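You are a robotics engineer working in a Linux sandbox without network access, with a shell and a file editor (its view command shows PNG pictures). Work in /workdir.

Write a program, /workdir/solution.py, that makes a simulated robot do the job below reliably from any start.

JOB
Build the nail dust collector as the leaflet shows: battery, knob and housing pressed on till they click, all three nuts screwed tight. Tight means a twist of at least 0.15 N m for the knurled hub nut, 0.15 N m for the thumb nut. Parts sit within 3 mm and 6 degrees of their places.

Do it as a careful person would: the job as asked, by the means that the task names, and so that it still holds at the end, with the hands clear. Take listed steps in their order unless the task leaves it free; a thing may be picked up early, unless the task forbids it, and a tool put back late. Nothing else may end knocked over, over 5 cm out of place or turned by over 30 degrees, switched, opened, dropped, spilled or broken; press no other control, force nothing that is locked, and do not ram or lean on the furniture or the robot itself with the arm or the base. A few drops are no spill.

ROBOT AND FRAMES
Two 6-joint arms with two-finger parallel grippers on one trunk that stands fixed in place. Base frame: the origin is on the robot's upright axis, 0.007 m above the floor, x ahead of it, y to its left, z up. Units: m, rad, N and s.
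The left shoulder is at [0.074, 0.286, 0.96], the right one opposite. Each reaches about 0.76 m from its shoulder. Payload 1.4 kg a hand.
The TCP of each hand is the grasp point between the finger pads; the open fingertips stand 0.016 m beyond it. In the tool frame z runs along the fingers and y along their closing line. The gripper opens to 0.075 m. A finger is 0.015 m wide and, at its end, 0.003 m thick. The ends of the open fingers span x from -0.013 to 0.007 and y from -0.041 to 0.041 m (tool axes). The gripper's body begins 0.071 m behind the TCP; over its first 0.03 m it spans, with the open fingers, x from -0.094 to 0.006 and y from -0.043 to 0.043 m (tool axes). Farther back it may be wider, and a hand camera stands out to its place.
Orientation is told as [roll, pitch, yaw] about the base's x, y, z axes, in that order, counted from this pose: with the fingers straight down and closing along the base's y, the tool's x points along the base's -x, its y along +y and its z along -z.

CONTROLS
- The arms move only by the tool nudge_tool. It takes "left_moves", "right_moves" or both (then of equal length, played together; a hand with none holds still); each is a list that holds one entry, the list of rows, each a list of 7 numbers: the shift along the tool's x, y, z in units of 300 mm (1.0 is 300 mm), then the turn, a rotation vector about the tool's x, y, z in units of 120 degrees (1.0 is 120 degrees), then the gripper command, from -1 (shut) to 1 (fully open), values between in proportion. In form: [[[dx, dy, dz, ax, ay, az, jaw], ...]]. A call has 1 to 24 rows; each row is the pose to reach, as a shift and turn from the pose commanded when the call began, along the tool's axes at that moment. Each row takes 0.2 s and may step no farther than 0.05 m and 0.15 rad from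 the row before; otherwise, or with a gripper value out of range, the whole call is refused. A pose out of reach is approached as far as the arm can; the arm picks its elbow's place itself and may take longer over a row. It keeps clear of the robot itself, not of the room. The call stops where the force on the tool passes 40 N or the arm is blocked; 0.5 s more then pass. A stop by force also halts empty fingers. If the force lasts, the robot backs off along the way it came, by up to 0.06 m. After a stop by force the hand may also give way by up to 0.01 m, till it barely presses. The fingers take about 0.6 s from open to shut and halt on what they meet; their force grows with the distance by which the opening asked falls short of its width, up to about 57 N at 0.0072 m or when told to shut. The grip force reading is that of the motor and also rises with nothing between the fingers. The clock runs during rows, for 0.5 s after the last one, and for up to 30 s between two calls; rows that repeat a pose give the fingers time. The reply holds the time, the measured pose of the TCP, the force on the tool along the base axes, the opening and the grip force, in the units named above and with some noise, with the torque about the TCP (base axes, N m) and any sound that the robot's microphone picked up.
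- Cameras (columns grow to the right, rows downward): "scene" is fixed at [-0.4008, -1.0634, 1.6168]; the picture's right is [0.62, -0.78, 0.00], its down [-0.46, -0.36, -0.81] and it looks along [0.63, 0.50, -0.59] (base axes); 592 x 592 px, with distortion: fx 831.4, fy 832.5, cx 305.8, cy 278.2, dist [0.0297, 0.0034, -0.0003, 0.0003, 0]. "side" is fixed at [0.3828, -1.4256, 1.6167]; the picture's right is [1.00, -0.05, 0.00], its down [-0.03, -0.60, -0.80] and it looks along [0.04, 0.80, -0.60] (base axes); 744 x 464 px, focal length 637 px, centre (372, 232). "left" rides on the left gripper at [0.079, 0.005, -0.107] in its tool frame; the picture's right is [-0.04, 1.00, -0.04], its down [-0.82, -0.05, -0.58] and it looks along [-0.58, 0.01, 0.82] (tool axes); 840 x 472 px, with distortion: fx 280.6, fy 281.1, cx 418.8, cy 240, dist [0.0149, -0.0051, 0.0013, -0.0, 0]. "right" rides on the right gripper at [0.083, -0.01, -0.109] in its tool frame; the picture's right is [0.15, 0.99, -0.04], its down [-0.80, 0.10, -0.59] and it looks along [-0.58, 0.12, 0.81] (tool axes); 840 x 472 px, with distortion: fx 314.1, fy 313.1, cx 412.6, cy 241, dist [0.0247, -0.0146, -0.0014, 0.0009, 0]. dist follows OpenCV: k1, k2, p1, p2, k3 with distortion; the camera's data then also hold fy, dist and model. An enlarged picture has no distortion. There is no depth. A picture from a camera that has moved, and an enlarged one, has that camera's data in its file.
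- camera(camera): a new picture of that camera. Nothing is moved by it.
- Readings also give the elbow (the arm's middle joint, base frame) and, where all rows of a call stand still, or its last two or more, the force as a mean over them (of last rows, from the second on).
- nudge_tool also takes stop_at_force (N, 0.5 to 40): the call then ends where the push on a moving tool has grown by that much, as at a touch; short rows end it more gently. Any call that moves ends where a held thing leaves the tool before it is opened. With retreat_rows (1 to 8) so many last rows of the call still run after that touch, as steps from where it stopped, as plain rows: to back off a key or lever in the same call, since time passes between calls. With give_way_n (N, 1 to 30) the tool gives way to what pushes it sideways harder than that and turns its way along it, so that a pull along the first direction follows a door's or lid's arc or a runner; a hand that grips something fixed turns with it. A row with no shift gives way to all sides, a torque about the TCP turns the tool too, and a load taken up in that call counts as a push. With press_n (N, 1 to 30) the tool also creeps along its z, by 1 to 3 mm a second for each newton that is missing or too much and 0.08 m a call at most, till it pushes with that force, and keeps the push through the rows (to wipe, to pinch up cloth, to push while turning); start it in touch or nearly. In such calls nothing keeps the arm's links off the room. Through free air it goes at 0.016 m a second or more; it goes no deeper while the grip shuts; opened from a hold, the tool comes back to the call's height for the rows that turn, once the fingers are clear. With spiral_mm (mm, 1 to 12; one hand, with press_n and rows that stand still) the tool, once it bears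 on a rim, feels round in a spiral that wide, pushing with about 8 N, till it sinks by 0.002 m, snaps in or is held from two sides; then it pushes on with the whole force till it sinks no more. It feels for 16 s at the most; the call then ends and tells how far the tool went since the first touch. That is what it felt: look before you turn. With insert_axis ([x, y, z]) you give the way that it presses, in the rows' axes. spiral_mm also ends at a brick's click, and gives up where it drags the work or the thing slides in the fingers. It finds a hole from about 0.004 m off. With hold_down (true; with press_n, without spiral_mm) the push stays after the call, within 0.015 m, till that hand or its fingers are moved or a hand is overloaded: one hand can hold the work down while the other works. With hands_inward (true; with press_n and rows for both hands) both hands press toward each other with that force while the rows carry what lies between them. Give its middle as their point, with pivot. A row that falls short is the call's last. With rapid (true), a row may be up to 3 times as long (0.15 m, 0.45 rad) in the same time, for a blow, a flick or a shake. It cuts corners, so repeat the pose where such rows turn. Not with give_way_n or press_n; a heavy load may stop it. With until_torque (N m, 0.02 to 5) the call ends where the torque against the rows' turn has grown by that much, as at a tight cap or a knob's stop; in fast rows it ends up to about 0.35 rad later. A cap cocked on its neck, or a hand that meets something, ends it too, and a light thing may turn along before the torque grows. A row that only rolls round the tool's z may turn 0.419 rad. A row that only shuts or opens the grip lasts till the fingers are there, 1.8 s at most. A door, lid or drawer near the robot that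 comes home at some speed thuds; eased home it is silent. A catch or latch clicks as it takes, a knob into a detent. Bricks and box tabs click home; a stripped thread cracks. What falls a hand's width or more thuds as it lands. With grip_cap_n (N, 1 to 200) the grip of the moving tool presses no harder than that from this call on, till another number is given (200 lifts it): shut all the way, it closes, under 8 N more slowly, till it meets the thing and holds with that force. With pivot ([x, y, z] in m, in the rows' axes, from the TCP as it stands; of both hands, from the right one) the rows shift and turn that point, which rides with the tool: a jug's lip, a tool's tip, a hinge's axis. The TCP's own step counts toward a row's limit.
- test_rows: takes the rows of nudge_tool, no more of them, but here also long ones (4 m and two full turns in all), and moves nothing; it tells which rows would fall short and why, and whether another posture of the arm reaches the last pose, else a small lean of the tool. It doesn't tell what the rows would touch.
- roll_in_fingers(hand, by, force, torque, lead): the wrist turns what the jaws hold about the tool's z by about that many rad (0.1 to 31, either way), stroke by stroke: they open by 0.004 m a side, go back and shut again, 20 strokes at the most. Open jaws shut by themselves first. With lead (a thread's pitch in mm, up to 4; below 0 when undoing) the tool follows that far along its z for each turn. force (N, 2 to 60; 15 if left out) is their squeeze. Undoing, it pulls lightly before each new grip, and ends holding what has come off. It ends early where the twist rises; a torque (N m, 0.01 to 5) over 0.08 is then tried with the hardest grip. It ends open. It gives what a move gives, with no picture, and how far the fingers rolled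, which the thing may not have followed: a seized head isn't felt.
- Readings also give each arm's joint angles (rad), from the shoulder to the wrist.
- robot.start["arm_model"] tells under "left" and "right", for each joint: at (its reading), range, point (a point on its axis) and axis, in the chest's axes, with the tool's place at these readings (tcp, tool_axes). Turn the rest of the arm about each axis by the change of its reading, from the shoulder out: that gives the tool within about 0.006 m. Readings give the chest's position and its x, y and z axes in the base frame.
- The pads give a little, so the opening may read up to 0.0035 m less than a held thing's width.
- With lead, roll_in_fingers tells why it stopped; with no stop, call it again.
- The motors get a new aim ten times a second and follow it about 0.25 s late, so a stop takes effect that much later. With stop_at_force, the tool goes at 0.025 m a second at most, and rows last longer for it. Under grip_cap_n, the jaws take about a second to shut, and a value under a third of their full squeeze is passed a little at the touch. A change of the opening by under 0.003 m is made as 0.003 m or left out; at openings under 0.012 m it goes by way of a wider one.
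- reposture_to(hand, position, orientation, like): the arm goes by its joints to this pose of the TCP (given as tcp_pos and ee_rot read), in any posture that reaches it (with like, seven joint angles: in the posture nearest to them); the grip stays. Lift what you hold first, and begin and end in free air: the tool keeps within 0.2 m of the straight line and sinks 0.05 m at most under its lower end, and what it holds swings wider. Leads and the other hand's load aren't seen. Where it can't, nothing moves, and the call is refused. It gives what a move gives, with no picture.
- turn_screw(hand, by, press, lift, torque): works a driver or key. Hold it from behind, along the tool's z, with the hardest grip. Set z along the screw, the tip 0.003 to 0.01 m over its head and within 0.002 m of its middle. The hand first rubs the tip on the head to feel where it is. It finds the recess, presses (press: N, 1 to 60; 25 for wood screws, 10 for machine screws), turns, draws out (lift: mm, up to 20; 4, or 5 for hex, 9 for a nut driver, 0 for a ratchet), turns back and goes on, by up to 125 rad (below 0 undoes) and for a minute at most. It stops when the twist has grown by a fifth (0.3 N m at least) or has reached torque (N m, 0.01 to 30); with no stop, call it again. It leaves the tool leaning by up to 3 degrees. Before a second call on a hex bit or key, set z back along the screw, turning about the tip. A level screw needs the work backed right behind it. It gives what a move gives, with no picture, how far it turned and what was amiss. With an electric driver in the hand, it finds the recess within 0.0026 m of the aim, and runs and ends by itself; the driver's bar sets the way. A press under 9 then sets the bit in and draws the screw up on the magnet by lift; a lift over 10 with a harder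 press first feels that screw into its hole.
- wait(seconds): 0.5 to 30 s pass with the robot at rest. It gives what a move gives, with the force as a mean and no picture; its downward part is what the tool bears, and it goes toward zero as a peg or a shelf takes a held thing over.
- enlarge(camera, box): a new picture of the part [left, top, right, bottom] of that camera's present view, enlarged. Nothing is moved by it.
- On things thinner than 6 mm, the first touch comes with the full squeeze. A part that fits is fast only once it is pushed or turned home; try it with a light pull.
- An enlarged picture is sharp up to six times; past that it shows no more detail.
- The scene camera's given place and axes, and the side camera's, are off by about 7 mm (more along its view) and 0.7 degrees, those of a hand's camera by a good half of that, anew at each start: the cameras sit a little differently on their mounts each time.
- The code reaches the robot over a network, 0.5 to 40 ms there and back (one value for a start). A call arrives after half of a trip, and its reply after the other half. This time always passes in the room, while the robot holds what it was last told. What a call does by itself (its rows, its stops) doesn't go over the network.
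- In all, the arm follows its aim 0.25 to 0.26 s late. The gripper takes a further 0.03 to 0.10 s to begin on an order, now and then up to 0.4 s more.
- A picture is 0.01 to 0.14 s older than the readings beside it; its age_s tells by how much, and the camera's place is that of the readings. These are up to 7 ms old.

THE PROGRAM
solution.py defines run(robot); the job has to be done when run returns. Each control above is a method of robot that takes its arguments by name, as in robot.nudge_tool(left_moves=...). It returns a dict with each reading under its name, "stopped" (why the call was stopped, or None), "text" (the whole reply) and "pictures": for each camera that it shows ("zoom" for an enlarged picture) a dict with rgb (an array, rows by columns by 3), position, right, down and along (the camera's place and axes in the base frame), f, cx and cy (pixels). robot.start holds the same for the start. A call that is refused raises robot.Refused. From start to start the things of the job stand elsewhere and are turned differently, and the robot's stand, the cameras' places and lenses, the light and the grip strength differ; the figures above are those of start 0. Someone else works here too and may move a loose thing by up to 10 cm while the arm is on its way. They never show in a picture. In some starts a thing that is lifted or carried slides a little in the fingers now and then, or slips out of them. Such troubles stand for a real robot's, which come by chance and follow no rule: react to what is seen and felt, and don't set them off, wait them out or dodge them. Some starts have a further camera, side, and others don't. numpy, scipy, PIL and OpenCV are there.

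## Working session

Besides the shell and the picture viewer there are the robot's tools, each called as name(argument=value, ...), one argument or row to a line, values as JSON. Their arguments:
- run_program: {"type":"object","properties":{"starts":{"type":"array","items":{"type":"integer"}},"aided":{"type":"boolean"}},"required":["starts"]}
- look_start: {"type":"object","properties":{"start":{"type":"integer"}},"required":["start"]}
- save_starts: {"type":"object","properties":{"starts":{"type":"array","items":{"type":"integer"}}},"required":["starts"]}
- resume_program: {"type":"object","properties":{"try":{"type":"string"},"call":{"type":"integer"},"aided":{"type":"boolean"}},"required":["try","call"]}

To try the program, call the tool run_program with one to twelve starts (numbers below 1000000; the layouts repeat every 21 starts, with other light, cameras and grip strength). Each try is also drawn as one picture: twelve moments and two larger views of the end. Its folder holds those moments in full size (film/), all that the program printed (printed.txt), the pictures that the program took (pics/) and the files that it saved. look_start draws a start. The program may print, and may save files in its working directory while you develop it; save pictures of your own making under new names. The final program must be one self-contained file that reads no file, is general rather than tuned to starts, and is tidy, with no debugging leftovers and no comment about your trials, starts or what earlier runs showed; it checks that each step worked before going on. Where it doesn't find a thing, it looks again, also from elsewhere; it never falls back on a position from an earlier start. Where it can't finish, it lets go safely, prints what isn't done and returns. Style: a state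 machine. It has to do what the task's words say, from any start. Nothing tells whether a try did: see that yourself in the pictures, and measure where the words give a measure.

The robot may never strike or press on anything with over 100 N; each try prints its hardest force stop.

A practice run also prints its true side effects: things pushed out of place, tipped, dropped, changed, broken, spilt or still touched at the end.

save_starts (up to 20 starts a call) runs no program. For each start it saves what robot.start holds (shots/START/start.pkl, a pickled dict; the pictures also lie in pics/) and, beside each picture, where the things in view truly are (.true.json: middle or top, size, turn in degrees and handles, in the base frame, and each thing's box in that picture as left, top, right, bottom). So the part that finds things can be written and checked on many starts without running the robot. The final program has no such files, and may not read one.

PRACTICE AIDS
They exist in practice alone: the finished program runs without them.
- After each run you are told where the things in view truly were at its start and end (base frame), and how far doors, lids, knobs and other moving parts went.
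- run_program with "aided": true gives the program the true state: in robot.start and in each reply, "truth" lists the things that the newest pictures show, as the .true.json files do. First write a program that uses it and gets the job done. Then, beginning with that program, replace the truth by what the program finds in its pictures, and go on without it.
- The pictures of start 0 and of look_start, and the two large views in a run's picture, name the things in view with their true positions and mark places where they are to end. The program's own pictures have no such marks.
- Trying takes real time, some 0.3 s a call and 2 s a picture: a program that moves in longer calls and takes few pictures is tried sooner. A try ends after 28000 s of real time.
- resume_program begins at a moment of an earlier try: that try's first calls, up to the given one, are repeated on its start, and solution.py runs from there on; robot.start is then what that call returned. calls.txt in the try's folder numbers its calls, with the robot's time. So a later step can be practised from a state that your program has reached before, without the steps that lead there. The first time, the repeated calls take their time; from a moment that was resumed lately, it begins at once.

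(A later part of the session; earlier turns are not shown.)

```bash
cd /workdir && ./sm 024 3 | cut -c1-220; ./lg 024_203 70 112 | cut -c1-170
```

```text
024_start192 L3 [1128 p384 1480s] END 15 15  0.948 cpu 153 real 2814 knoR batR~ batR~ batR ! batR~ batR~ batR damL damL damL houL~ damL~ damL~ damR motR impL nutR~ nutR houR griR griR~ filR griR nutR nutR !
   [130 p65 145s] carry the right arm was stopped: stopped in row 5 (right hand): the held thing left the tool; the commanded pose is now the mea
   [998 p363 1244s] check the thumb nut does not sit in its place
024_start196 L7 [1115 p350 1516s] END 15 15  0.930 cpu 124 real 3087 batR~ nutR~ chaR~ knoR batR damR damR damL~ damR ! damR damL~ damR motR impL~ impR nutR houL~ houR griR griR~ filR griR nutR nutR
   [305 p127 316s] insert the right arm was stopped: stopped in row 4 (right hand): the held thing left the tool; the commanded pose is now the m
024_start197 L8 [237 p118 242s] END 1 15  1.014 cpu 70 real 487 knoR batR~ batR ! batR ! batR ! batR~ batR ! batR ! batR~
   [154 p81 147s] check the battery does not sit in its place
   [171 p87 163s] insert the chassis is not where it was expected
   [182 p94 174s] insert the chassis is not where it was expected
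024_start203 L14 [128 p66 130s] END 1 15  0.994 cpu 32 real 224 knoR ! batR~ ! batR~ ! batR~ ! batR~ ! batR~
   [93 p58 85s] grasp the battery is not where it was expected
   [100 p60 95s] set_down the battery is not where it was expected
   [106 p62 101s] set_down the battery is not where it was expected
024_start214 L4 [377 p172 353s] END 6 15  0.929 cpu 57 real 632 knoR batR~ batR damR damR damR damL~ damR ! motR~ ! motR~ ! motR~ ! motR~ ! motR~ !
   [350 p164 324s] grasp the motor has slipped out of the fingers
   [356 p166 330s] set_down the motor is not where it was expected
   [362 p168 336s] set_down the motor is not where it was expected
024_start215 L5 [1037 p358 1322s] END 15 15  0.963 cpu 129 real 2760 knoR batR~ batR damR damR damL~ damR ! damL~ damR motR impL nutR~ nutR houL griR griR~ filR griR nutR nutR
   [263 p124 266s] grasp the damper is not where it was expected
024_start216 L6 [1140 p417 1363s] END 15 15  0.932 cpu 149 real 2734 knoR batR~ batR damR ! damR damR damL~ damR motR impL~ impR nutR houL~ houR griR griR~ filR griR ! nutR nutR
   [228 p121 198s] approach the damper is not where it was expected
   [815 p330 872s] release the chassis is not where it was expected
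024_start220 L10 [1225 p402 1632s] END 15 15  0.947 cpu 138 real 3158 motR~ chaR~ filR~ knoR~ knoR batR~ batR damL damR damL~ damR damL~ damR motR impL nutR filR~ houL griR~ griR griR~ filR griR nutR nutR~ nutR
024_start222 L12 [1035 p353 1343s] END 15 15  0.988 cpu 120 real 2626 knoR ! knoR ! knoR~ knoR batR~ batR damR damR ! damL~ damR damL~ damR motR impR nutR houR griR griR~ filR griR nutR nutR
   [103 p65 90s] press no click was heard under the knob
   [139 p81 117s] press no click was heard under the knob
   [353 p160 345s] grasp the left arm was stopped: stopped in row 3 (left hand): the held thing left the tool; the commanded pose is now the meas
024_start223 L13 [720 p336 834s] END 9 15  1.034 cpu 174 real 1634 knoR batR~ batR damR damR damR damR motR impR nutR houL~ ! houR ! houR~ ! ! !
   [570 p223 674s] grasp the housing is not where it was expected
   [576 p225 681s] insert the housing is not where it was expected
   [580 p225 688s] carry the right arm was stopped: stopped in row 8 (right hand): the held thing left the tool; the commanded pose is now the me
024_start225 L15 [1049 p375 1263s] END 15 15  0.969 cpu 129 real 2555 knoR batL~ batR damL damL damL damL motL impL nutR houL griR griR~ filR griL nutL nutR
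024_start226 L16 [1060 p340 1425s] END 15 15  0.988 cpu 118 real 2812 knoR batR~ batR ! ! damR~ damR damR damL~ damR damL~ damR motR impR nutR houL~ houR griR griR~ filR griR nutR nutR
   [144 p77 138s] approach the damper is not where it was expected
   [166 p88 157s] grasp the damper is not where it was expected
70 p48  sight r chassis ok 0.73 sh 0.51 su 0 [0.2 -0.1 0.3 -0.2 0.9 0.4] err [1.6 -2. 0.4] tilt 0/0 
70 p48  held knob ok 0.85/0.87 err [3. -2.4 -1.2] tilt 0/1 
70 p48  fit [0.8 0.3 -0.6 1.2 0.2 0.] lag [0.2 0.4 -5.3] F [1.3 -0.2 9.6] 
71 p48  mv r 3 F [-1.8 -0.3 10.3] w 20.9 55.2 z 0.8001 
72 p49  sight r chassis ok 0.73 sh 0.51 su 2 [0.5 -0. 0.4 0. 1.5 -0.2] err [1.6 -2. 0.4] tilt 0/0 
72 p49  held knob ok 0.85/0.87 err [2.2 -2.3 -1.4] tilt 0/1 
72 p49  fit [1. 0.3 -0.9 1.2 -0.1 0.] lag [0.3 0.3 -7.2] F [-1.8 -0.3 10.3] 
73 p49  mv r 3 F [1.5 0.0 14.1] w 20.9 54.6 z 0.7988 
73 p49  CALL nudge_tool | None {'heard': 'snap'} 
74 p50  sight r chassis ok 0.76 sh 0.49 su 2 [0.3 0.2 0.4 0.1 0.9 -0.7] err [1.6 -1.9 0.4] tilt 0/0 
74 p50  held knob ok 0.83/0.87 err [3.2 -2.3 -1.3] tilt 0/1 
74 p50  fit [1. 0.2 -1.8 0.7 -3.8 -0.] lag [0.5 0.1 -8.4] F [1.5 0. 14.1] 
75 p50  mv r 3 F [-0.2 -0.8 2.9] w 20.9 55.1 z 0.8006 
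75 p50  STATE release knob 
76 p50  mv r 3 F [-1.5 0.0 0.6] w 30.8 0.1 z 0.7992 
77 p50  mv r 4 F [1.8 -0.4 -1.2] w 30.8 0.0 z 0.8214 
78 p50  mv r 1 F [0.9 -0.1 -0.7] w 30.8 0.1 z 0.8213 
79 p51  sight r chassis ok 0.76 sh 0.49 su 2 [-1.6 -0.3 -1.4 -0.8 -4.5 1.3] err [1.7 -2. 0.3] tilt 0/0 
79 p51  sight r knob ok 0.79 sh 0.86 su 0 [0.2 -0.7 -2.2 2.2 14.1 0.1] err [2.3 -1.9 -0.3] tilt 1/0 
79 p51  fit [-0. -0.2 -0.7 -2.2 13. 0.] lag [1.3 0.5 2.3] F [0.9 -0.1 -0.7] 
79 p51  STATE check knob 
79 p51  STATE choose battery scale 0.992 cpu 25 real 137 
79 p51  STATE approach battery battery right cost 18.6 [441.8 -376.9] r 0.38 tilt 22 w 45 
80 p51  mv r 8 F [0.9 -0.1 -1.3] w 61.7 0.2 z 0.8692 
81 p52  exam right battery ok 0.88 sh 0.99 [440.4 -303.6 769.7] err [-0.3 -2.6 5.2] tilt 91/91 
82 p52  mv r 12 F [1.1 1.1 0.3] w 58.9 0.1 z 0.8335 
83 p53  sight r battery ok 0.81 sh 1.00 su 4 [2.4 -3.8 2. 5.9 -14.5 1.3] err [3.5 -5.2 3.2] tilt 90/91 
84 p53  mv r 3 F [-1.2 0.2 0.0] w 58.9 0.0 z 0.8302 
85 p54  sight r battery ok 0.80 sh 1.00 su 1 [1.2 -0.4 0.3 0.4 -9.6 2.7] err [3.9 -6.6 2.9] tilt 90/91 
85 p54  STATE grasp battery 
86 p54  mv r 7 F [0.7 0.0 0.8] w 58.9 0.0 z 0.7841 
87 p55  sight r battery ok 0.77 sh 1.00 su 2 [-0.4 -0.1 1. 0.5 0.7 -0.1] err [3.9 -6.4 1.8] tilt 90/91 
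88 p55  mv r 3 F [0.7 0.4 0.9] w 58.9 0.1 z 0.7807 
89 p55  mv r 1 F [0.4 0.4 1.8] w 43.4 55.1 z 0.7807 
90 p55  mv r 3 F [0.3 0.7 -1.3] w 42.8 54.8 z 0.8094 
91 p56  sight r battery NO 0.27 sh 0.91 su 23 [0. 0. 0. 0. 0. 0.] err [3.1 -6.4 22.3] tilt 90/90 
92 p57  sight r battery NO 0.50 sh 0.91 su 73 [0. 0. 0. 0. 0. 0.] err [3.1 -6.4 22.3] tilt 90/90 
92 p57  held battery NO 0.14/0.77 err [3.1 -6.4 22.3] tilt 90/90 
93 p58  sight r battery NO 0.66 sh 0.89 su 71 [0. 0. 0. 0. 0. 0.] err [3.1 -6.4 22.3] tilt 90/90 
93 p58  held battery NO 0.20/0.77 err [3.1 -6.4 22.3] tilt 90/90 
93 p58  SETBACK grasp the battery is not where it was expected 
93 p58  STATE recover battery 
94 p58  mv r 0 F [0.2 -0.2 -1.0] w 42.8 55.2 z 0.8093 
95 p58  mv r 2 F [-2.4 0.2 -1.1] w 42.8 54.8 z 0.8094 
96 p58  mv r 5 F [-2.5 -0.1 -1.8] w 42.8 54.7 z 0.8422 
96 p58  STATE choose battery scale 0.994 cpu 29 real 171 
96 p58  STATE carry battery battery right cost 18.0 [451.5 -375.] r 0.38 tilt 1 w 43 
97 p58  mv r 18 F [2.9 0.2 -2.2] w 42.8 55.2 z 0.8147 
98 p58  mv r 8 F [0.8 0.1 1.4] w 42.8 54.9 z 0.8046 
98 p58  STATE set_down battery 
99 p59  sight r battery NO 0.50 sh 0.91 su 61 [0. 0. 0. 0. 0. 0.] err [3.1 4.9 21.1] tilt 90/90 
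99 p59  held battery NO 0.17/0.77 err [3.1 4.9 21.1] tilt 90/90 
100 p60  sight r battery NO 0.61 sh 0.90 su 47 [0. 0. 0. 0. 0. 0.] err [3.1 4.9 21.1] tilt 90/90 
100 p60  held battery NO 0.20/0.77 err [3.1 4.9 21.1] tilt 90/90 
100 p60  SETBACK set_down the battery is not where it was expected 
100 p60  STATE recover battery 
101 p60  mv r 0 F [1.9 0.7 1.1] w 42.8 55.0 z 0.8046 
102 p60  mv r 2 F [0.0 -0.4 -0.6] w 42.8 55.0 z 0.8062 
103 p60  mv r 5 F [3.4 -0.4 -1.4] w 42.8 54.9 z 0.8408 
103 p60  STATE choose battery scale 0.994 cpu 30 real 186 
103 p60  STATE carry battery battery right cost 17.9 [451.5 -375.] r 0.38 tilt 13 w 43 
104 p60  mv r 4 F [-0.2 0.2 -0.3] w 42.8 54.9 z 0.8044 
104 p60  STATE set_down battery 
105 p61  sight r battery NO 0.50 sh 0.91 su 60 [0. 0. 0. 0. 0. 0.] err [3.3 4.5 20.2] tilt 90/90 
105 p61  held battery NO 0.16/0.77 err [3.3 4.5 20.2] tilt 90/90 
106 p62  sight r battery NO 0.59 sh 0.90 su 45 [0. 0. 0. 0. 0. 0.] err [3.3 4.5 20.2] tilt 90/90 
106 p62  held battery NO 0.19/0.77 err [3.3 4.5 20.2] tilt 90/90 
106 p62  SETBACK set_down the battery is not where it was expected 
106 p62  STATE recover battery 
107 p62  mv r 0 F [-0.1 0.6 0.0] w 42.8 55.0 z 0.8044 
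108 p62  mv r 2 F [-0.4 -0.3 -2.4] w 42.8 55.8 z 0.8054 
109 p62  mv r 5 F [0.8 0.3 -1.7] w 42.8 55.2 z 0.8402 
109 p62  STATE choose battery scale 0.994 cpu 30 real 195 
109 p62  STATE carry battery battery right cost 17.9 [451.5 -375.] r 0.38 tilt 14 w 43 
110 p62  mv r 4 F [-0.3 -0.1 -0.5] w 42.8 54.8 z 0.8046 
110 p62  STATE set_down battery 
111 p63  sight r battery NO 0.50 sh 0.91 su 60 [0. 0. 0. 0. 0. 0.] err [3.3 7.3 20.3] tilt 90/90 
111 p63  held battery NO 0.17/0.77 err [3.3 7.3 20.3] tilt 90/90 
112 p64  sight r battery NO 0.57 sh 0.90 su 43 [0. 0. 0. 0. 0. 0.] err [3.3 7.3 20.3] tilt 90/90 
112 p64  held battery NO 0.20/0.77 err [3.3 7.3 20.3] tilt 90/90 
112 p64  SETBACK set_down the battery is not where it was expected 
112 p64  STATE recover battery 
```

```bash
cd /workdir && ./lg 024_214 338 356 | cut -c1-150; ./lg 024_214 368 377 | cut -c1-150; echo; ./lg 024_223 558 590 | cut -c1-150
```

```text
338 p159  mv r 3 F [-1.2 -1.5 -0.4] w 22.4 0.1 z 0.7936 
339 p159  mv r 1 F [-0.5 -0.1 -0.5] w 22.4 0.0 z 0.7935 
340 p160  sight r chassis ok 0.79 sh 0.29 su 1 [-0.1 -0.1 -0.3 0.4 -0.3 -0.6] err [14.6 14.1 -4.] tilt 0/0 
340 p160  sight r damper ok 0.87 sh 0.85 su 0 [-0.1 0.5 0.1 -2.2 -16.5 0.4] err [15.2 15.4 -4.2] tilt 1/0 
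340 p160  fit [0.1 0.5 -0.1 1.1 -16.6 0.] lag [-1.7 2.7 1.7] F [-0.5 -0.1 -0.5] 
340 p160  STATE check damper 
340 p160  STATE choose motor scale 0.929 cpu 50 real 563 
340 p160  STATE approach motor motor right cost 0.1 seat r 0.30 tilt 7 w 32 
341 p160  mv r 9 F [1.1 -0.4 0.0] w 47.3 0.1 z 0.8489 
342 p161  exam right motor ok 0.85 sh 0.93 [319.1 -157.2 750.3] err [14. 9.8 -4.3] tilt 0/0 
343 p161  mv r 3 F [0.3 0.0 0.8] w 47.3 0.0 z 0.8132 
344 p162  sight r motor ok 0.84 sh 0.92 su 0 [-0.5 -1. 0.1 0.1 -0.1 2.8] err [14.2 8.8 -4.3] tilt 0/0 
344 p162  STATE grasp motor 
345 p162  mv r 8 F [0.5 -0.1 0.2] w 47.3 0.0 z 0.7577 
346 p163  sight r motor ok 0.85 sh 0.80 su 1 [1.1 0.7 -0.2 -1. 0.8 -2.6] err [13.7 9.3 -4.2] tilt 0/0 
347 p163  mv r 3 F [-0.5 -0.9 0.4] w 47.3 0.0 z 0.7527 
348 p163  mv r 1 F [-0.6 -0.4 2.1] w 31.1 59.2 z 0.753 
349 p163  mv r 3 F [0.7 0.0 -0.4] w 32.5 0.1 z 0.7823 
350 p164  sight r motor NO 0.13 sh 0.80 su 12 [0. 0. 0. 0. 0. 0.] err [11.3 16. 24.1] tilt 0/1 
350 p164  SETBACK grasp the motor has slipped out of the fingers 
350 p164  STATE recover motor 
351 p164  mv r 0 F [0.1 -1.1 -0.4] w 4.2 58.4 z 0.7831 
352 p164  mv r 2 F [-0.3 -1.1 0.5] w 4.2 59.1 z 0.7843 
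353 p164  mv r 5 F [0.8 0.4 -1.2] w 4.2 58.7 z 0.8171 
353 p164  STATE choose motor scale 0.929 cpu 51 real 582 
353 p164  STATE carry motor motor right cost 0.1 [319.2 -157.2] r 0.30 tilt 7 w 32 
354 p164  mv r 4 F [0.2 -1.7 24.8] w 4.2 59.3 z 0.7811 
354 p164  STATE set_down motor 
355 p165  sight r motor NO 0.21 sh 0.79 su 31 [0. 0. 0. 0. 0. 0.] err [7.4 10.8 23.7] tilt 0/0 
355 p165  held motor NO 0.04/0.85 err [7.4 10.8 23.7] tilt 0/0 
356 p166  sight r motor NO 0.35 sh 0.83 su 35 [0. 0. 0. 0. 0. 0.] err [7.4 10.5 23.4] tilt 0/0 
356 p166  held motor NO 0.07/0.85 err [7.4 10.5 23.4] tilt 0/0 
356 p166  SETBACK set_down the motor is not where it was expected 
356 p166  STATE recover motor 
368 p170  sight r motor NO 0.37 sh 0.82 su 34 [0. 0. 0. 0. 0. 0.] err [8.1 9.5 22.8] tilt 0/0 
368 p170  held motor NO 0.07/0.85 err [8.1 9.5 22.8] tilt 0/0 
368 p170  SETBACK set_down the motor is not where it was expected 
368 p170  STATE recover motor 
369 p170  mv r 0 F [-1.4 -1.0 16.6] w 4.2 58.9 z 0.7801 
370 p170  mv r 3 F [-0.5 -0.2 0.3] w 4.2 59.2 z 0.7825 
371 p170  mv r 5 F [0.1 -0.1 -2.0] w 4.2 59.1 z 0.8158 
371 p170  STATE choose motor scale 0.929 cpu 55 real 619 
371 p170  STATE carry motor motor right cost 0.1 [319.2 -157.2] r 0.30 tilt 7 w 32 
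372 p170  mv r 4 F [-0.5 -1.1 12.4] w 4.2 59.1 z 0.7803 
372 p170  STATE set_down motor 
373 p171  sight r motor NO 0.23 sh 0.78 su 29 [0. 0. 0. 0. 0. 0.] err [8. 10.7 22.8] tilt 0/0 
373 p171  held motor NO 0.05/0.85 err [8. 10.7 22.8] tilt 0/0 
374 p172  sight r motor NO 0.37 sh 0.82 su 34 [0. 0. 0. 0. 0. 0.] err [8. 10.7 22.8] tilt 0/0 
374 p172  held motor NO 0.07/0.85 err [8. 10.7 22.8] tilt 0/0 
374 p172  SETBACK set_down the motor is not where it was expected 
374 p172  STATE give_up motor 
375 p172  mv r 3 F [0.3 0.7 -1.9] w 4.2 59.0 z 0.8049 
375 p172  STATE carry motor motor right cost 0.1 [319.2 -157.2] r 0.30 tilt 7 w 32 
376 p172  mv r 3 F [-1.4 -1.7 20.9] w 4.2 58.2 z 0.78 
377 p172  mv r 5 F [1.7 0.3 15.8] w 4.2 59.3 z 0.7797 
377 p172  CALL nudge_tool | stopped in row 3 (right hand): the force on the tool passed its limit at 64 N (the readings are from after the stop); the 
377 p172  SETBACK give_up the right arm was stopped: stopped in row 3 (right hand): the force on the tool passed its limit at 64 N (the readings are f
377 p172  STATE finish motor scale 0.929 cpu 57 real 632 
377 p172  END 6 15 

558 p217  mv l 12 F [0.4 -0.6 0.7] w 75.0 0.0 z 1.0422 
559 p217  mv r 18 F [-1.6 -1.2 -1.2] w 23.9 0.1 z 0.9197 
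560 p218  exam right housing ok 0.87 sh 0.69 [504.8 17.7 785.1] err [-2. 7.5 -0.7] tilt 0/0 
561 p218  mv r 4 F [1.9 1.1 0.0] w 23.9 0.2 z 0.8681 
562 p219  sight r housing ok 0.83 sh 0.63 su 1 [0.5 0.5 -1.2 -5.7 3.1 2.1] err [-2.5 7.4 -0.1] tilt 1/0 
562 p219  STATE grasp housing 
563 p219  mv r 8 F [-0.2 -0.9 0.5] w 23.9 0.0 z 0.8102 
564 p220  sight r housing ok 0.78 sh 0.66 su 0 [0.4 -0.1 0.3 -0.3 1.1 0.6] err [-2.6 7.4 -0.2] tilt 1/0 
565 p220  mv r 3 F [-2.8 -0.3 0.8] w 23.9 0.1 z 0.806 
566 p220  mv r 1 F [0.0 -0.1 0.0] w 7.7 58.9 z 0.8048 
567 p220  mv r 3 F [-1.2 1.1 -2.0] w 3.6 59.1 z 0.8327 
568 p221  sight r housing NO 0.18 sh 0.69 su 4 [0. 0. 0. 0. 0. 0.] err [-1.9 7.1 20.7] tilt 1/1 
569 p222  sight r housing NO 0.18 sh 0.70 su 3 [0. 0. 0. 0. 0. 0.] err [-1.6 7.3 20.1] tilt 1/1 
569 p222  held housing NO 0.10/0.78 err [-1.6 7.3 20.1] tilt 1/1 
570 p223  sight r housing NO 0.70 sh 0.62 su 74 [0. 0. 0. 0. 0. 0.] err [-1.5 7.3 20.4] tilt 1/1 
570 p223  held housing NO 0.12/0.78 err [-1.5 7.3 20.4] tilt 1/1 
570 p223  SETBACK grasp the housing is not where it was expected 
570 p223  STATE recover housing 
571 p223  mv r 0 F [0.9 0.2 -2.1] w 3.6 59.5 z 0.8332 
572 p223  mv r 2 F [2.2 1.7 -2.2] w 3.6 59.4 z 0.8322 
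573 p223  mv r 5 F [0.4 -0.9 -1.8] w 3.6 59.0 z 0.8642 
573 p223  STATE choose housing scale 1.024 cpu 80 real 1359 
573 p223  STATE carry housing housing right cost 1.1 seat r 0.54 tilt 6 w 4 
574 p223  mv r 11 F [0.3 0.2 -1.2] w 3.5 58.4 z 0.8357 
574 p223  STATE insert housing 
575 p224  sight r chassis ok 0.51 sh 0.41 su 5 [1. 2.6 0. -3.5 -0.6 5.7] err [-1.2 7. -2.4] tilt 0/0 
575 p224  sight r housing NO 0.29 sh 0.68 su 18 [0. 0. 0. 0. 0. 0.] err [-0.3 4.6 20.5] tilt 1/1 
575 p224  held housing NO 0.13/0.78 err [-0.3 4.6 20.5] tilt 1/1 
576 p225  sight r chassis ok 0.56 sh 0.41 su 1 [-0.1 -0. 0.6 -0.6 -1.2 0.4] err [-1.4 6.9 -2.5] tilt 0/0 
576 p225  sight r housing NO 0.33 sh 0.63 su 5 [0. 0. 0. 0. 0. 0.] err [-0.7 4.7 21.1] tilt 1/1 
576 p225  held housing NO 0.15/0.78 err [-0.7 4.7 21.1] tilt 1/1 
576 p225  SETBACK insert the housing is not where it was expected 
576 p225  STATE recover housing 
577 p225  mv r 0 F [0.4 -0.8 -0.7] w 3.5 59.6 z 0.8357 
578 p225  mv r 2 F [-0.6 -0.5 -1.9] w 3.5 59.4 z 0.8361 
579 p225  mv r 5 F [0.5 -0.3 -2.5] w 3.5 59.5 z 0.8702 
579 p225  STATE choose housing scale 1.024 cpu 81 real 1376 
579 p225  STATE carry housing housing right cost 5.5 [505. 15.] r 0.46 tilt 7 w 4 
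580 p225  mv r 11 F [0.9 0.4 0.6] w 0.0 44.7 z 0.8735 
580 p225  CALL nudge_tool | stopped in row 8 (right hand): the held thing left the tool; the commanded pose is now the measured one {} 
580 p225  SETBACK carry the right arm was stopped: stopped in row 8 (right hand): the held thing left the tool; the commanded pose is now the measured
580 p225  STATE recover housing 
581 p225  mv r 0 F [0.0 0.0 0.4] w 0.0 45.3 z 0.8737 
582 p225  mv r 2 F [-0.2 0.9 -0.3] w 0.0 44.8 z 0.8737 
583 p225  mv r 3 F [-1.0 -0.3 0.7] w 9.9 0.0 z 0.8737 
584 p225  mv r 8 F [2.9 1.4 0.8] w 9.9 0.2 z 0.9343 
584 p225  STATE search housing 
589 p230  exam left leaflet NO 0.46 sh 0.81 [433.3 -11.9 817.8] 
590 p231  exam scene leaflet NO 0.69 sh 0.93 [655.2 -344.7 888.6] 
```

```bash
cd /workdir && export OMP_NUM_THREADS=1 && python tools/show.py 024_start203 2 640 55 58 && cp /tmp/m.png /tmp/m1.png && python tools/show.py 024_start214 2 640 163 164 && cp /tmp/m.png /tmp/m2.png && python tools/show.py 024_start223 2 640 220 223 && python -c "
import cv2,numpy as np
cv2.imwrite('/tmp/m.png',np.vstack([cv2.imread(f) for f in ('/tmp/m1.png','/tmp/m2.png','/tmp/m.png')]))"
```

```text
(no output)
```

View /tmp/m.png

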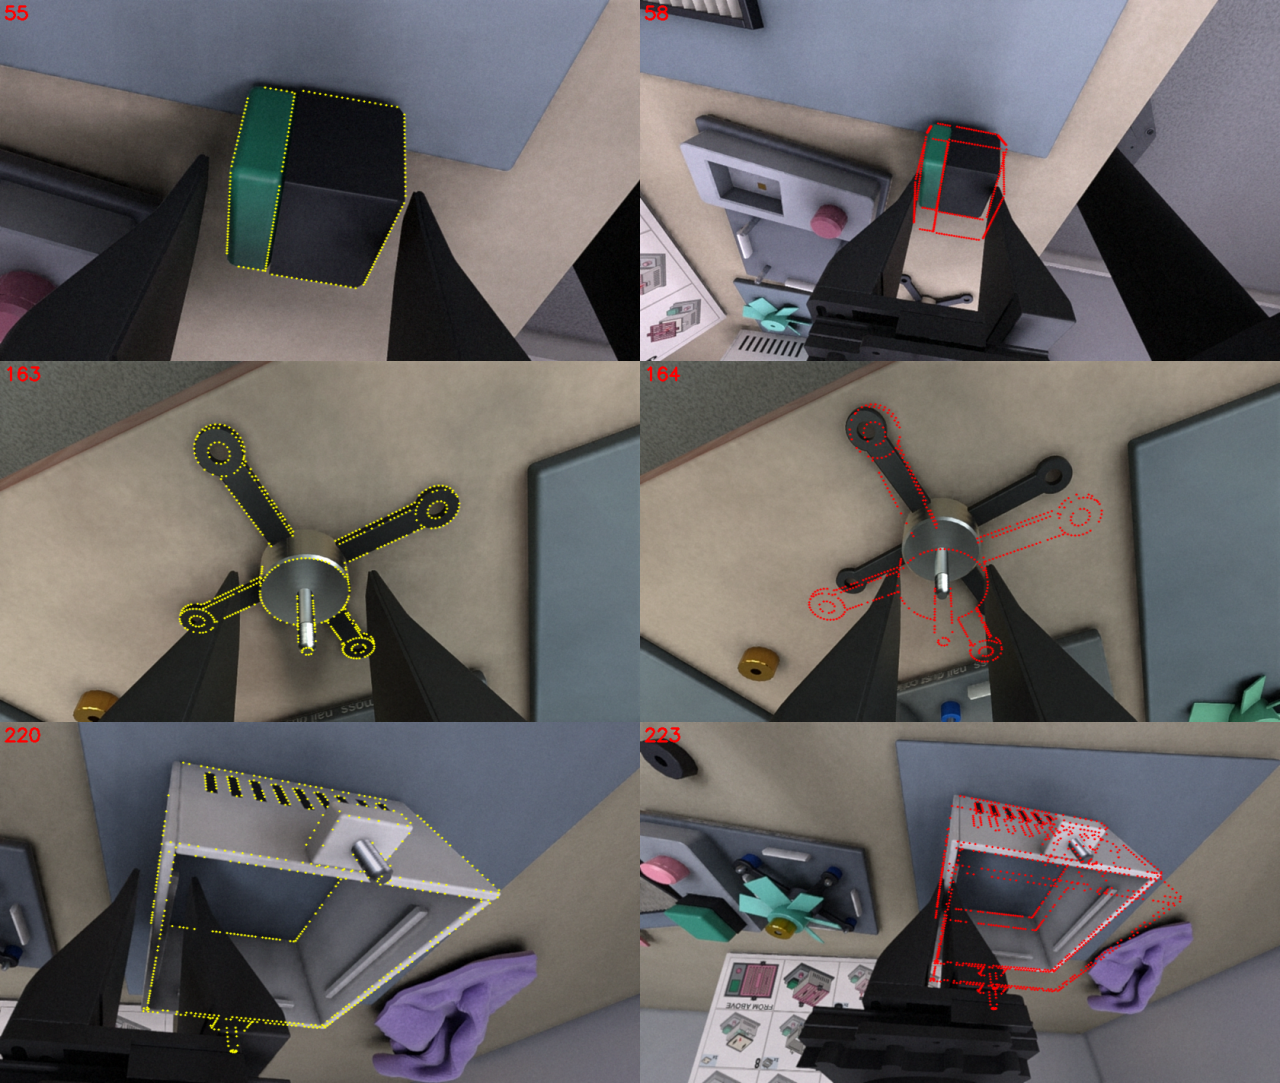

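```bash
cd /workdir && ./lg 024_223 584 720 'housing' | cut -c1-150 | head -12; echo; ./lg 024_197 128 175 'fit|SETB|STATE|CALL|NO|exam|chassis' | cut -c1-150 | tail -62
```

```text
584 p225  STATE search housing 
593 p234  exam right housing NO 0.47 sh 0.21 [461.6 -423.1 736.1] 
594 p235  exam right housing NO 0.23 sh 0.85 [514.3 -126.2 808.3] 
595 p236  exam right housing NO 0.20 sh 0.68 [672.6 -239.5 796.] 
608 p247  exam left housing NO 0.37 sh 0.17 [466.7 -375.8 758.] 
609 p248  exam side housing NO 0.27 sh 0.73 [627.5 -250.2 774.7] 
610 p249  exam side housing NO 0.30 sh 0.54 [457.3 -406.4 803.1] 
620 p257  exam left housing NO 0.26 sh 0.73 [564.2 -224.5 860.3] 
621 p258  exam left housing NO 0.21 sh 0.76 [616. -71.7 811.3] 
622 p259  exam right housing NO 0.27 sh 0.74 [457.5 -405. 813.6] 
629 p264  exam left housing NO 0.31 sh 0.58 [454.8 -376.5 764.8] 
630 p265  exam left housing NO 0.25 sh 0.69 [617.9 -277.6 816.] 

128 p70  sight r chassis ok 0.80 sh 0.51 su 0 [0.3 0.6 -0. -0.4 0.3 -1.4] err [-2. 3.5 -0.5] tilt 0/0 
128 p70  fit [-1.1 -1.2 16. -2.7 -0.8 -4.3] lag [0.8 0.6 -0.7] F [-0.2 -0.5 -0.2] 
130 p71  sight r chassis ok 0.80 sh 0.51 su 1 [-0.4 0.6 -0.1 -0.3 -0.8 -0.4] err [-1.9 3.6 -0.5] tilt 0/0 
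130 p71  sight r battery NO 0.74 sh 0.92 su 11 [0. 0. 0. 0. 0. 0.] err [-2.3 3.3 0.2] tilt 0/0 
130 p71  fit [-0.4 -0.8 15.9 -2.5 -1. -4.8] lag [0.4 0.4 0.1] F [-1.5 0.5 -1.3] 
132 p72  sight r chassis ok 0.79 sh 0.51 su 0 [0.3 -0. 0. 0. 0.5 -0.9] err [-1.9 3.6 -0.5] tilt 0/0 
132 p72  fit [-0.2 -0.3 13.1 -1.9 -1.1 1.] lag [0.7 0.4 -0.] F [-0.5 0.5 -0.1] 
134 p73  sight r chassis ok 0.79 sh 0.50 su 0 [0.2 0.3 0. -0.2 0.2 -0.2] err [-2. 3.7 -0.5] tilt 0/0 
134 p73  fit [-0.3 0. 10.9 -1.7 1.2 1.] lag [0.9 -0. -0.8] F [-0.6 -1.5 2.3] 
136 p74  sight r chassis ok 0.78 sh 0.50 su 1 [0.1 -0.3 0.1 0.5 0.2 0.1] err [-2. 3.7 -0.5] tilt 0/0 
136 p74  fit [-0.2 0.1 9.5 -1.4 1. 1.] lag [1.1 0.2 -2.3] F [0.5 -0.6 2.7] 
138 p75  sight r chassis ok 0.79 sh 0.50 su 0 [-0.1 -0.1 0.1 0. -0.1 0.1] err [-2. 3.6 -0.5] tilt 0/0 
138 p75  fit [-0.2 0. 7.1 -1. 3.7 1.3] lag [1.1 0.3 -2.7] F [-1.2 -0.4 3.2] 
140 p76  sight r chassis ok 0.79 sh 0.49 su 1 [0.4 -0.1 0.1 0.2 0.8 0.1] err [-2.1 3.6 -0.5] tilt 0/0 
140 p76  fit [-0.2 0.1 5.7 -1.2 2.5 0.7] lag [1.5 0.2 -4.3] F [-1.4 0.8 5.2] 
142 p77  sight r chassis ok 0.80 sh 0.49 su 2 [0. -0.6 0.4 0.9 0.5 1.2] err [-2. 3.5 -0.4] tilt 0/0 
142 p77  fit [-0.1 0.2 4.1 -0.5 1.3 1.] lag [1.6 0.7 -5.3] F [0.7 0.9 10.] 
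142 p77  STATE press battery 
144 p78  sight r chassis ok 0.80 sh 0.49 su 3 [0.5 0.4 0.2 -0.4 1.3 -0.9] err [-2. 3.7 -0.4] tilt 0/0 
144 p78  fit [-0. 0.2 3.6 -1.1 1. 1.3] lag [1.8 0.1 -7.] F [-0.5 0.1 13.2] 
146 p79  sight r chassis ok 0.79 sh 0.48 su 2 [-0.6 -1.3 0.3 1.2 -0.8 2.5] err [-1.9 3.3 -0.4] tilt 0/0 
146 p79  fit [-0.2 0. 1. 4.7 -1.2 0.9] lag [1.9 1.8 -6.8] F [-0.5 -0.7 11.8] 
147 p79  CALL nudge_tool | None {'heard': 'snap'} 
148 p80  sight r chassis ok 0.80 sh 0.48 su 2 [0.4 0.3 0.4 -0.2 1.2 -0.8] err [-1.8 3.4 -0.4] tilt 0/0 
148 p80  fit [0.1 0.2 -0.7 1.9 -5.3 0.2] lag [1.9 0.9 -7.2] F [1.4 0.6 17.] 
149 p80  STATE release battery 
154 p81  sight r chassis ok 0.76 sh 0.50 su 2 [-1.4 -0.3 -0.7 -0.2 -4. 1.2] err [-1.8 3.2 -0.5] tilt 0/0 
154 p81  fit [-4.1 -0.2 2.9 15.7 47.8 18.9] lag [0.4 0.6 1.8] F [0.6 -0.1 -0.2] 
154 p81  STATE check battery 
154 p81  SETBACK check the battery does not sit in its place 
154 p81  STATE recover battery 
158 p81  STATE choose battery scale 1.015 cpu 37 real 274 
158 p81  STATE approach battery battery right cost 0.1 seat r 0.41 tilt 4 w 35 
160 p82  exam right battery ok 0.84 sh 0.75 [467. -367. 788.2] err [-2.1 1.6 11.9] tilt 1/0 
162 p83  STATE grasp battery 
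168 p85  STATE carry battery battery right cost 0.5 seat r 0.42 tilt 7 w 34 
169 p85  STATE insert battery 
170 p86  sight r chassis NO 0.19 sh 0.54 su 22 [0. 0. 0. 0. 0. 0.] err [-2.2 6.6 -21.4] tilt 0/4 
171 p87  sight r chassis NO 0.28 sh 0.76 su 43 [0. 0. 0. 0. 0. 0.] err [-2.2 6.6 -21.4] tilt 0/4 
171 p87  SETBACK insert the chassis is not where it was expected 
171 p87  STATE recover battery 
174 p87  STATE search battery 
```

```bash
cd /workdir && export OMP_NUM_THREADS=1 && ./lg 024_197 149 154 | cut -c1-150; python tools/show.py 024_start197 2 640 80 81 && cp /tmp/m.png /tmp/m1.png && python tools/show.py 024_start223 2 640 235 258 && python -c "
import cv2,numpy as np
cv2.imwrite('/tmp/m.png',np.vstack([cv2.imread(f) for f in ('/tmp/m1.png','/tmp/m.png')]))"
```

```text
149 p80  mv r 3 F [1.9 0.4 6.5] w 34.2 49.9 z 0.8031 
149 p80  STATE release battery 
150 p80  mv r 2 F [2.7 0.2 2.7] w 34.2 49.5 z 0.8034 
151 p80  mv r 3 F [0.1 -0.6 0.8] w 44.2 0.1 z 0.8035 
152 p80  mv r 5 F [-1.9 0.4 -0.2] w 44.2 0.1 z 0.8338 
153 p80  mv r 1 F [0.6 -0.1 -0.2] w 44.2 0.0 z 0.8339 
154 p81  sight r chassis ok 0.76 sh 0.50 su 2 [-1.4 -0.3 -0.7 -0.2 -4. 1.2] err [-1.8 3.2 -0.5] tilt 0/0 
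154 p81  sight r battery ok 0.82 sh 0.72 su 3 [3.3 -1.3 -3.1 -7.6 54.8 -14.8] err [-5. 2. 3.2] tilt 3/0 
154 p81  fit [-4.1 -0.2 2.9 15.7 47.8 18.9] lag [0.4 0.6 1.8] F [0.6 -0.1 -0.2] 
154 p81  STATE check battery 
154 p81  SETBACK check the battery does not sit in its place 
154 p81  STATE recover battery 
```

View /tmp/m.png

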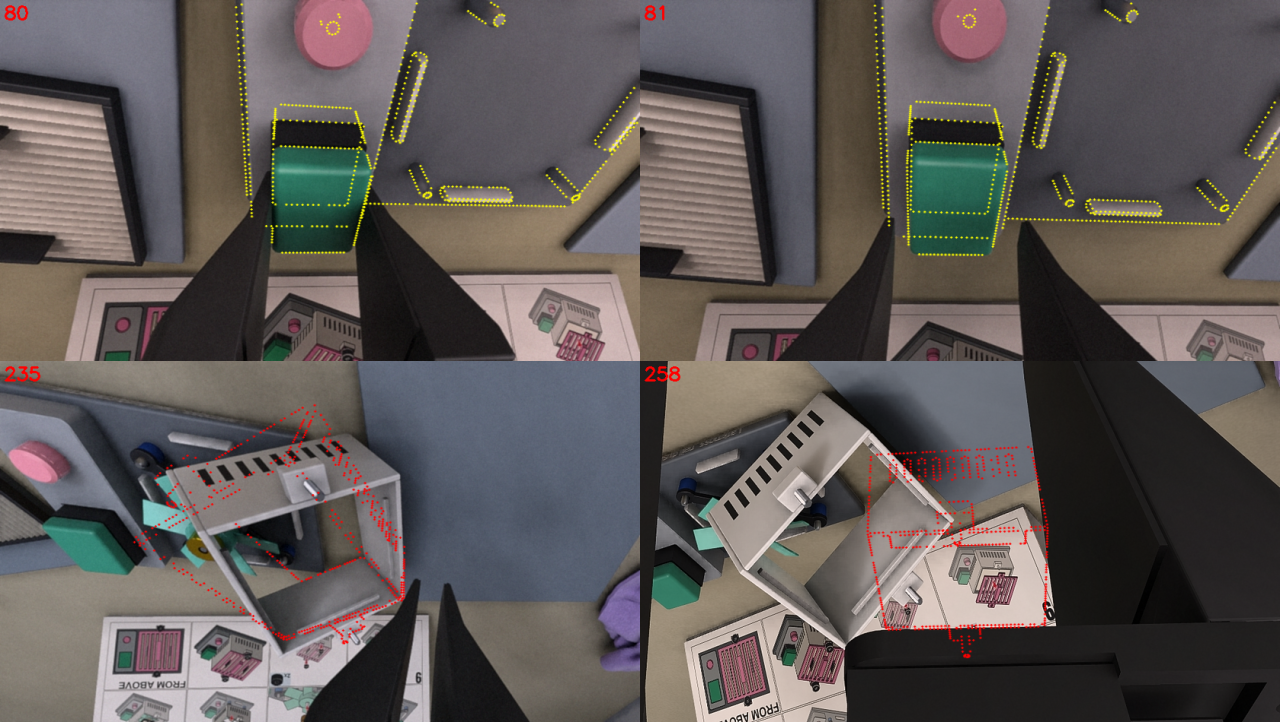

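```bash
cd /workdir && sed -n '/^class Fit/,$p' src/30_vision.py; ./lg 024_222 84 104 'fit|SETB|STATE|CALL|NO|exam' | cut -c1-130
```

```text
class Fit:
    """A shape's pose in the camera's frame, drawn to the picture's edges from a start within reach pixels."""

    def __init__(self, view, shape, scale, start, expected, covariance, others=(), reach=12.0):
        self.T, self.score, self.share, self.count = start, 0.0, 0.0, 0
        firmness = np.linalg.inv(covariance)
        reaches = [reach / 2.5 ** k for k in range(4) if reach / 2.5 ** k > 5.5] + [5.0, 4.0]
        for reach in reaches:
            outline = Outline(view, shape, scale, self.T, others, 500 if reach < 4.5 else 250)
            if len(outline.uv) < 20:
                return
            step = max(1.0, round(reach / 10))
            depth = min(4, max(2, round(1.2 * MM * view.f / norm(self.T[:3, 3]) / step)))
            places, responses = edge_candidates(view, outline, step, int(reach / step) + 1, depth)
            for sigma in np.geomspace(reach / 2.5, reach / 5, 5):
                J, moved = edge_jacobian(view, outline, self.T)
                misses = places - moved[:, None]
                odds = responses ** 2 * np.exp(-0.5 * (misses / sigma) ** 2)
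                total = odds.sum(1)
                miss = np.sum(odds * misses, 1) / (total + 1e-9)
                weight = outline.weight * total / (total + 0.1) / sigma ** 2 * min(1.0, 80 / len(miss))
                self.information, pull = J.T @ (J * weight[:, None]), J.T @ (weight * miss)
                change = np.linalg.solve(self.information + firmness, pull + firmness @ gap(expected, self.T))
                self.T, self.pull = nudged(self.T, change), pull - self.information @ change
        slack = max(1.2, 0.25 * MM * view.f / norm(self.T[:3, 3]))
        self.matched = np.max(responses * np.exp(-0.5 * (misses / slack) ** 2), 1)
        self.score = float(np.average(self.matched, weights=outline.weight))
        self.outline, self.share, self.count = outline, outline.share, len(miss)


def search(view, shape, scale, poses, radius, others=(), best=3, cells=70):
    """Slides the outline of each pose over the picture by up to radius (m). Gives the best (score, pose, reach)."""
    outlines = [(T, Outline(view, shape, scale, T, others, 110, clip=False)) for T in poses]
    outlines = [(T, o) for T, o in outlines if len(o.uv) > 15]
    if not outlines:
        return []
    middle = apply(poses[0], shape.middle * scale)
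    per_metre = view.f / max(middle[2], 0.05)
    step = max(1.0, min(2 * shape.extent / 24, max(2 * shape.extent / cells, 0.8 * MM)) * per_metre)
    span = int(radius * per_metre / step) + 1
    every = np.vstack([o.uv for _, o in outlines]).clip(-0.5 * view.size, 1.5 * view.size)
    origin = every.min(0) - (span + 1) * step
    width, height = ((every.max(0) - origin) / step).astype(int) + span + 3
    grid = origin + np.stack(np.meshgrid(np.arange(width), np.arange(height)), -1) * step
    inside = view.contains(grid, 0)
    maps = {}

    def response_map(material, direction):
        if (material, direction) not in maps:
            n = rot_z(direction * math.pi / 8)[:2, 0] * step
            a, b, c, d = (view.colours(grid + k, 0.6 * step) for k in (-1.2 * n, 1.2 * n, n[::-1] * (1, -1), n[::-1] * (-1, 1)))
            across, along = contrast(a, b), contrast(c, d)
            response = edge_response(a, b, material, across) * across ** 2 / (across ** 2 + 5 * along ** 2 + 20)
            maps[material, direction] = np.where(inside, response, np.float32(0.2))
        return maps[material, direction]

    found = []
    for T, outline in outlines:
        cell = np.rint((outline.uv.clip(-0.5 * view.size, 1.5 * view.size) - origin) / step).astype(int) - span
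        directions = np.rint(np.arctan2(outline.normal[:, 1], outline.normal[:, 0]) * 8 / math.pi).astype(int) % 16
        total = np.zeros((2 * span + 1, 2 * span + 1), np.float32)
        for (u, v), direction, material, weight in zip(cell.tolist(), directions.tolist(), outline.material.tolist(),
                                                       (outline.weight / outline.weight.sum()).tolist()):
            total += weight * response_map(material, direction)[v:v + 2 * span + 1, u:u + 2 * span + 1]
        peaks = np.argwhere(total == cv2.dilate(total, np.ones((5, 5), np.uint8)))
        centre = apply(T, shape.middle * scale)
        for v, u in peaks[np.argsort(-total[peaks[:, 0], peaks[:, 1]])[:best]]:
            to = view.ray(view.project(centre) + (np.array([u, v]) - span) * step) * centre[2]
            found.append((float(total[v, u]), shifted(T, to - centre), 3.0 * step + 3))
    distinct = []
    for item in sorted(found, key=lambda item: -item[0]):
        gaps = (gap(item[1], other[1]) for other in distinct)
        if len(distinct) < best and all(norm(d[:3]) * per_metre > 3 * step or norm(d[3:]) > 15 * DEG for d in gaps):
            distinct.append(item)
    return distinct
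85 p56  fit [-0. 0.3 7.1 -0.5 -6.9 -0.] lag [2.7 0.9 -11.1] F [0.5 -0.3 23.3] 
87 p57  fit [-0.1 0.3 7.4 -0.3 1.3 0.] lag [2.6 0.8 -13.6] F [-2.6 0.1 26.2] 
89 p58  fit [0.1 0.4 6.9 0.2 1.2 0.] lag [3.7 0.4 -15.] F [-1.8 -0.2 28.8] 
91 p59  fit [0.7 0.5 5.9 0.9 -0.6 0.] lag [5.4 0.4 -15.7] F [-1. -0.1 29.8] 
93 p60  sight r chassis NO 0.73 sh 0.48 su 63 [0. 0. 0. 0. 0. 0.] err [0.3 2.6 -1.9] tilt 0/0 
94 p61  fit [-0.3 0.2 6.9 1. -2. -0.] lag [6.3 0.2 -15.6] F [-2.9 -0.4 29.6] 
96 p62  fit [-0.7 -0.5 0. 4.1 9.7 0.] lag [1.6 1.1 -13.4] F [-1.7 -0.7 26.6] 
98 p63  fit [0.1 -0.1 -1.2 5. 11.9 0.] lag [2.7 0.7 -14.8] F [-1.4 0.1 28.5] 
100 p64  fit [1.5 0.2 -2.7 3.8 0.5 0.] lag [4.3 0.7 -15.2] F [-0.4 -0.3 29.6] 
102 p65  fit [2.3 0.3 -3.7 4.9 0.2 0.] lag [5.1 0.4 -15.7] F [-2.7 -0.1 31.9] 
103 p65  SETBACK press no click was heard under the knob 
103 p65  STATE recover knob 
```

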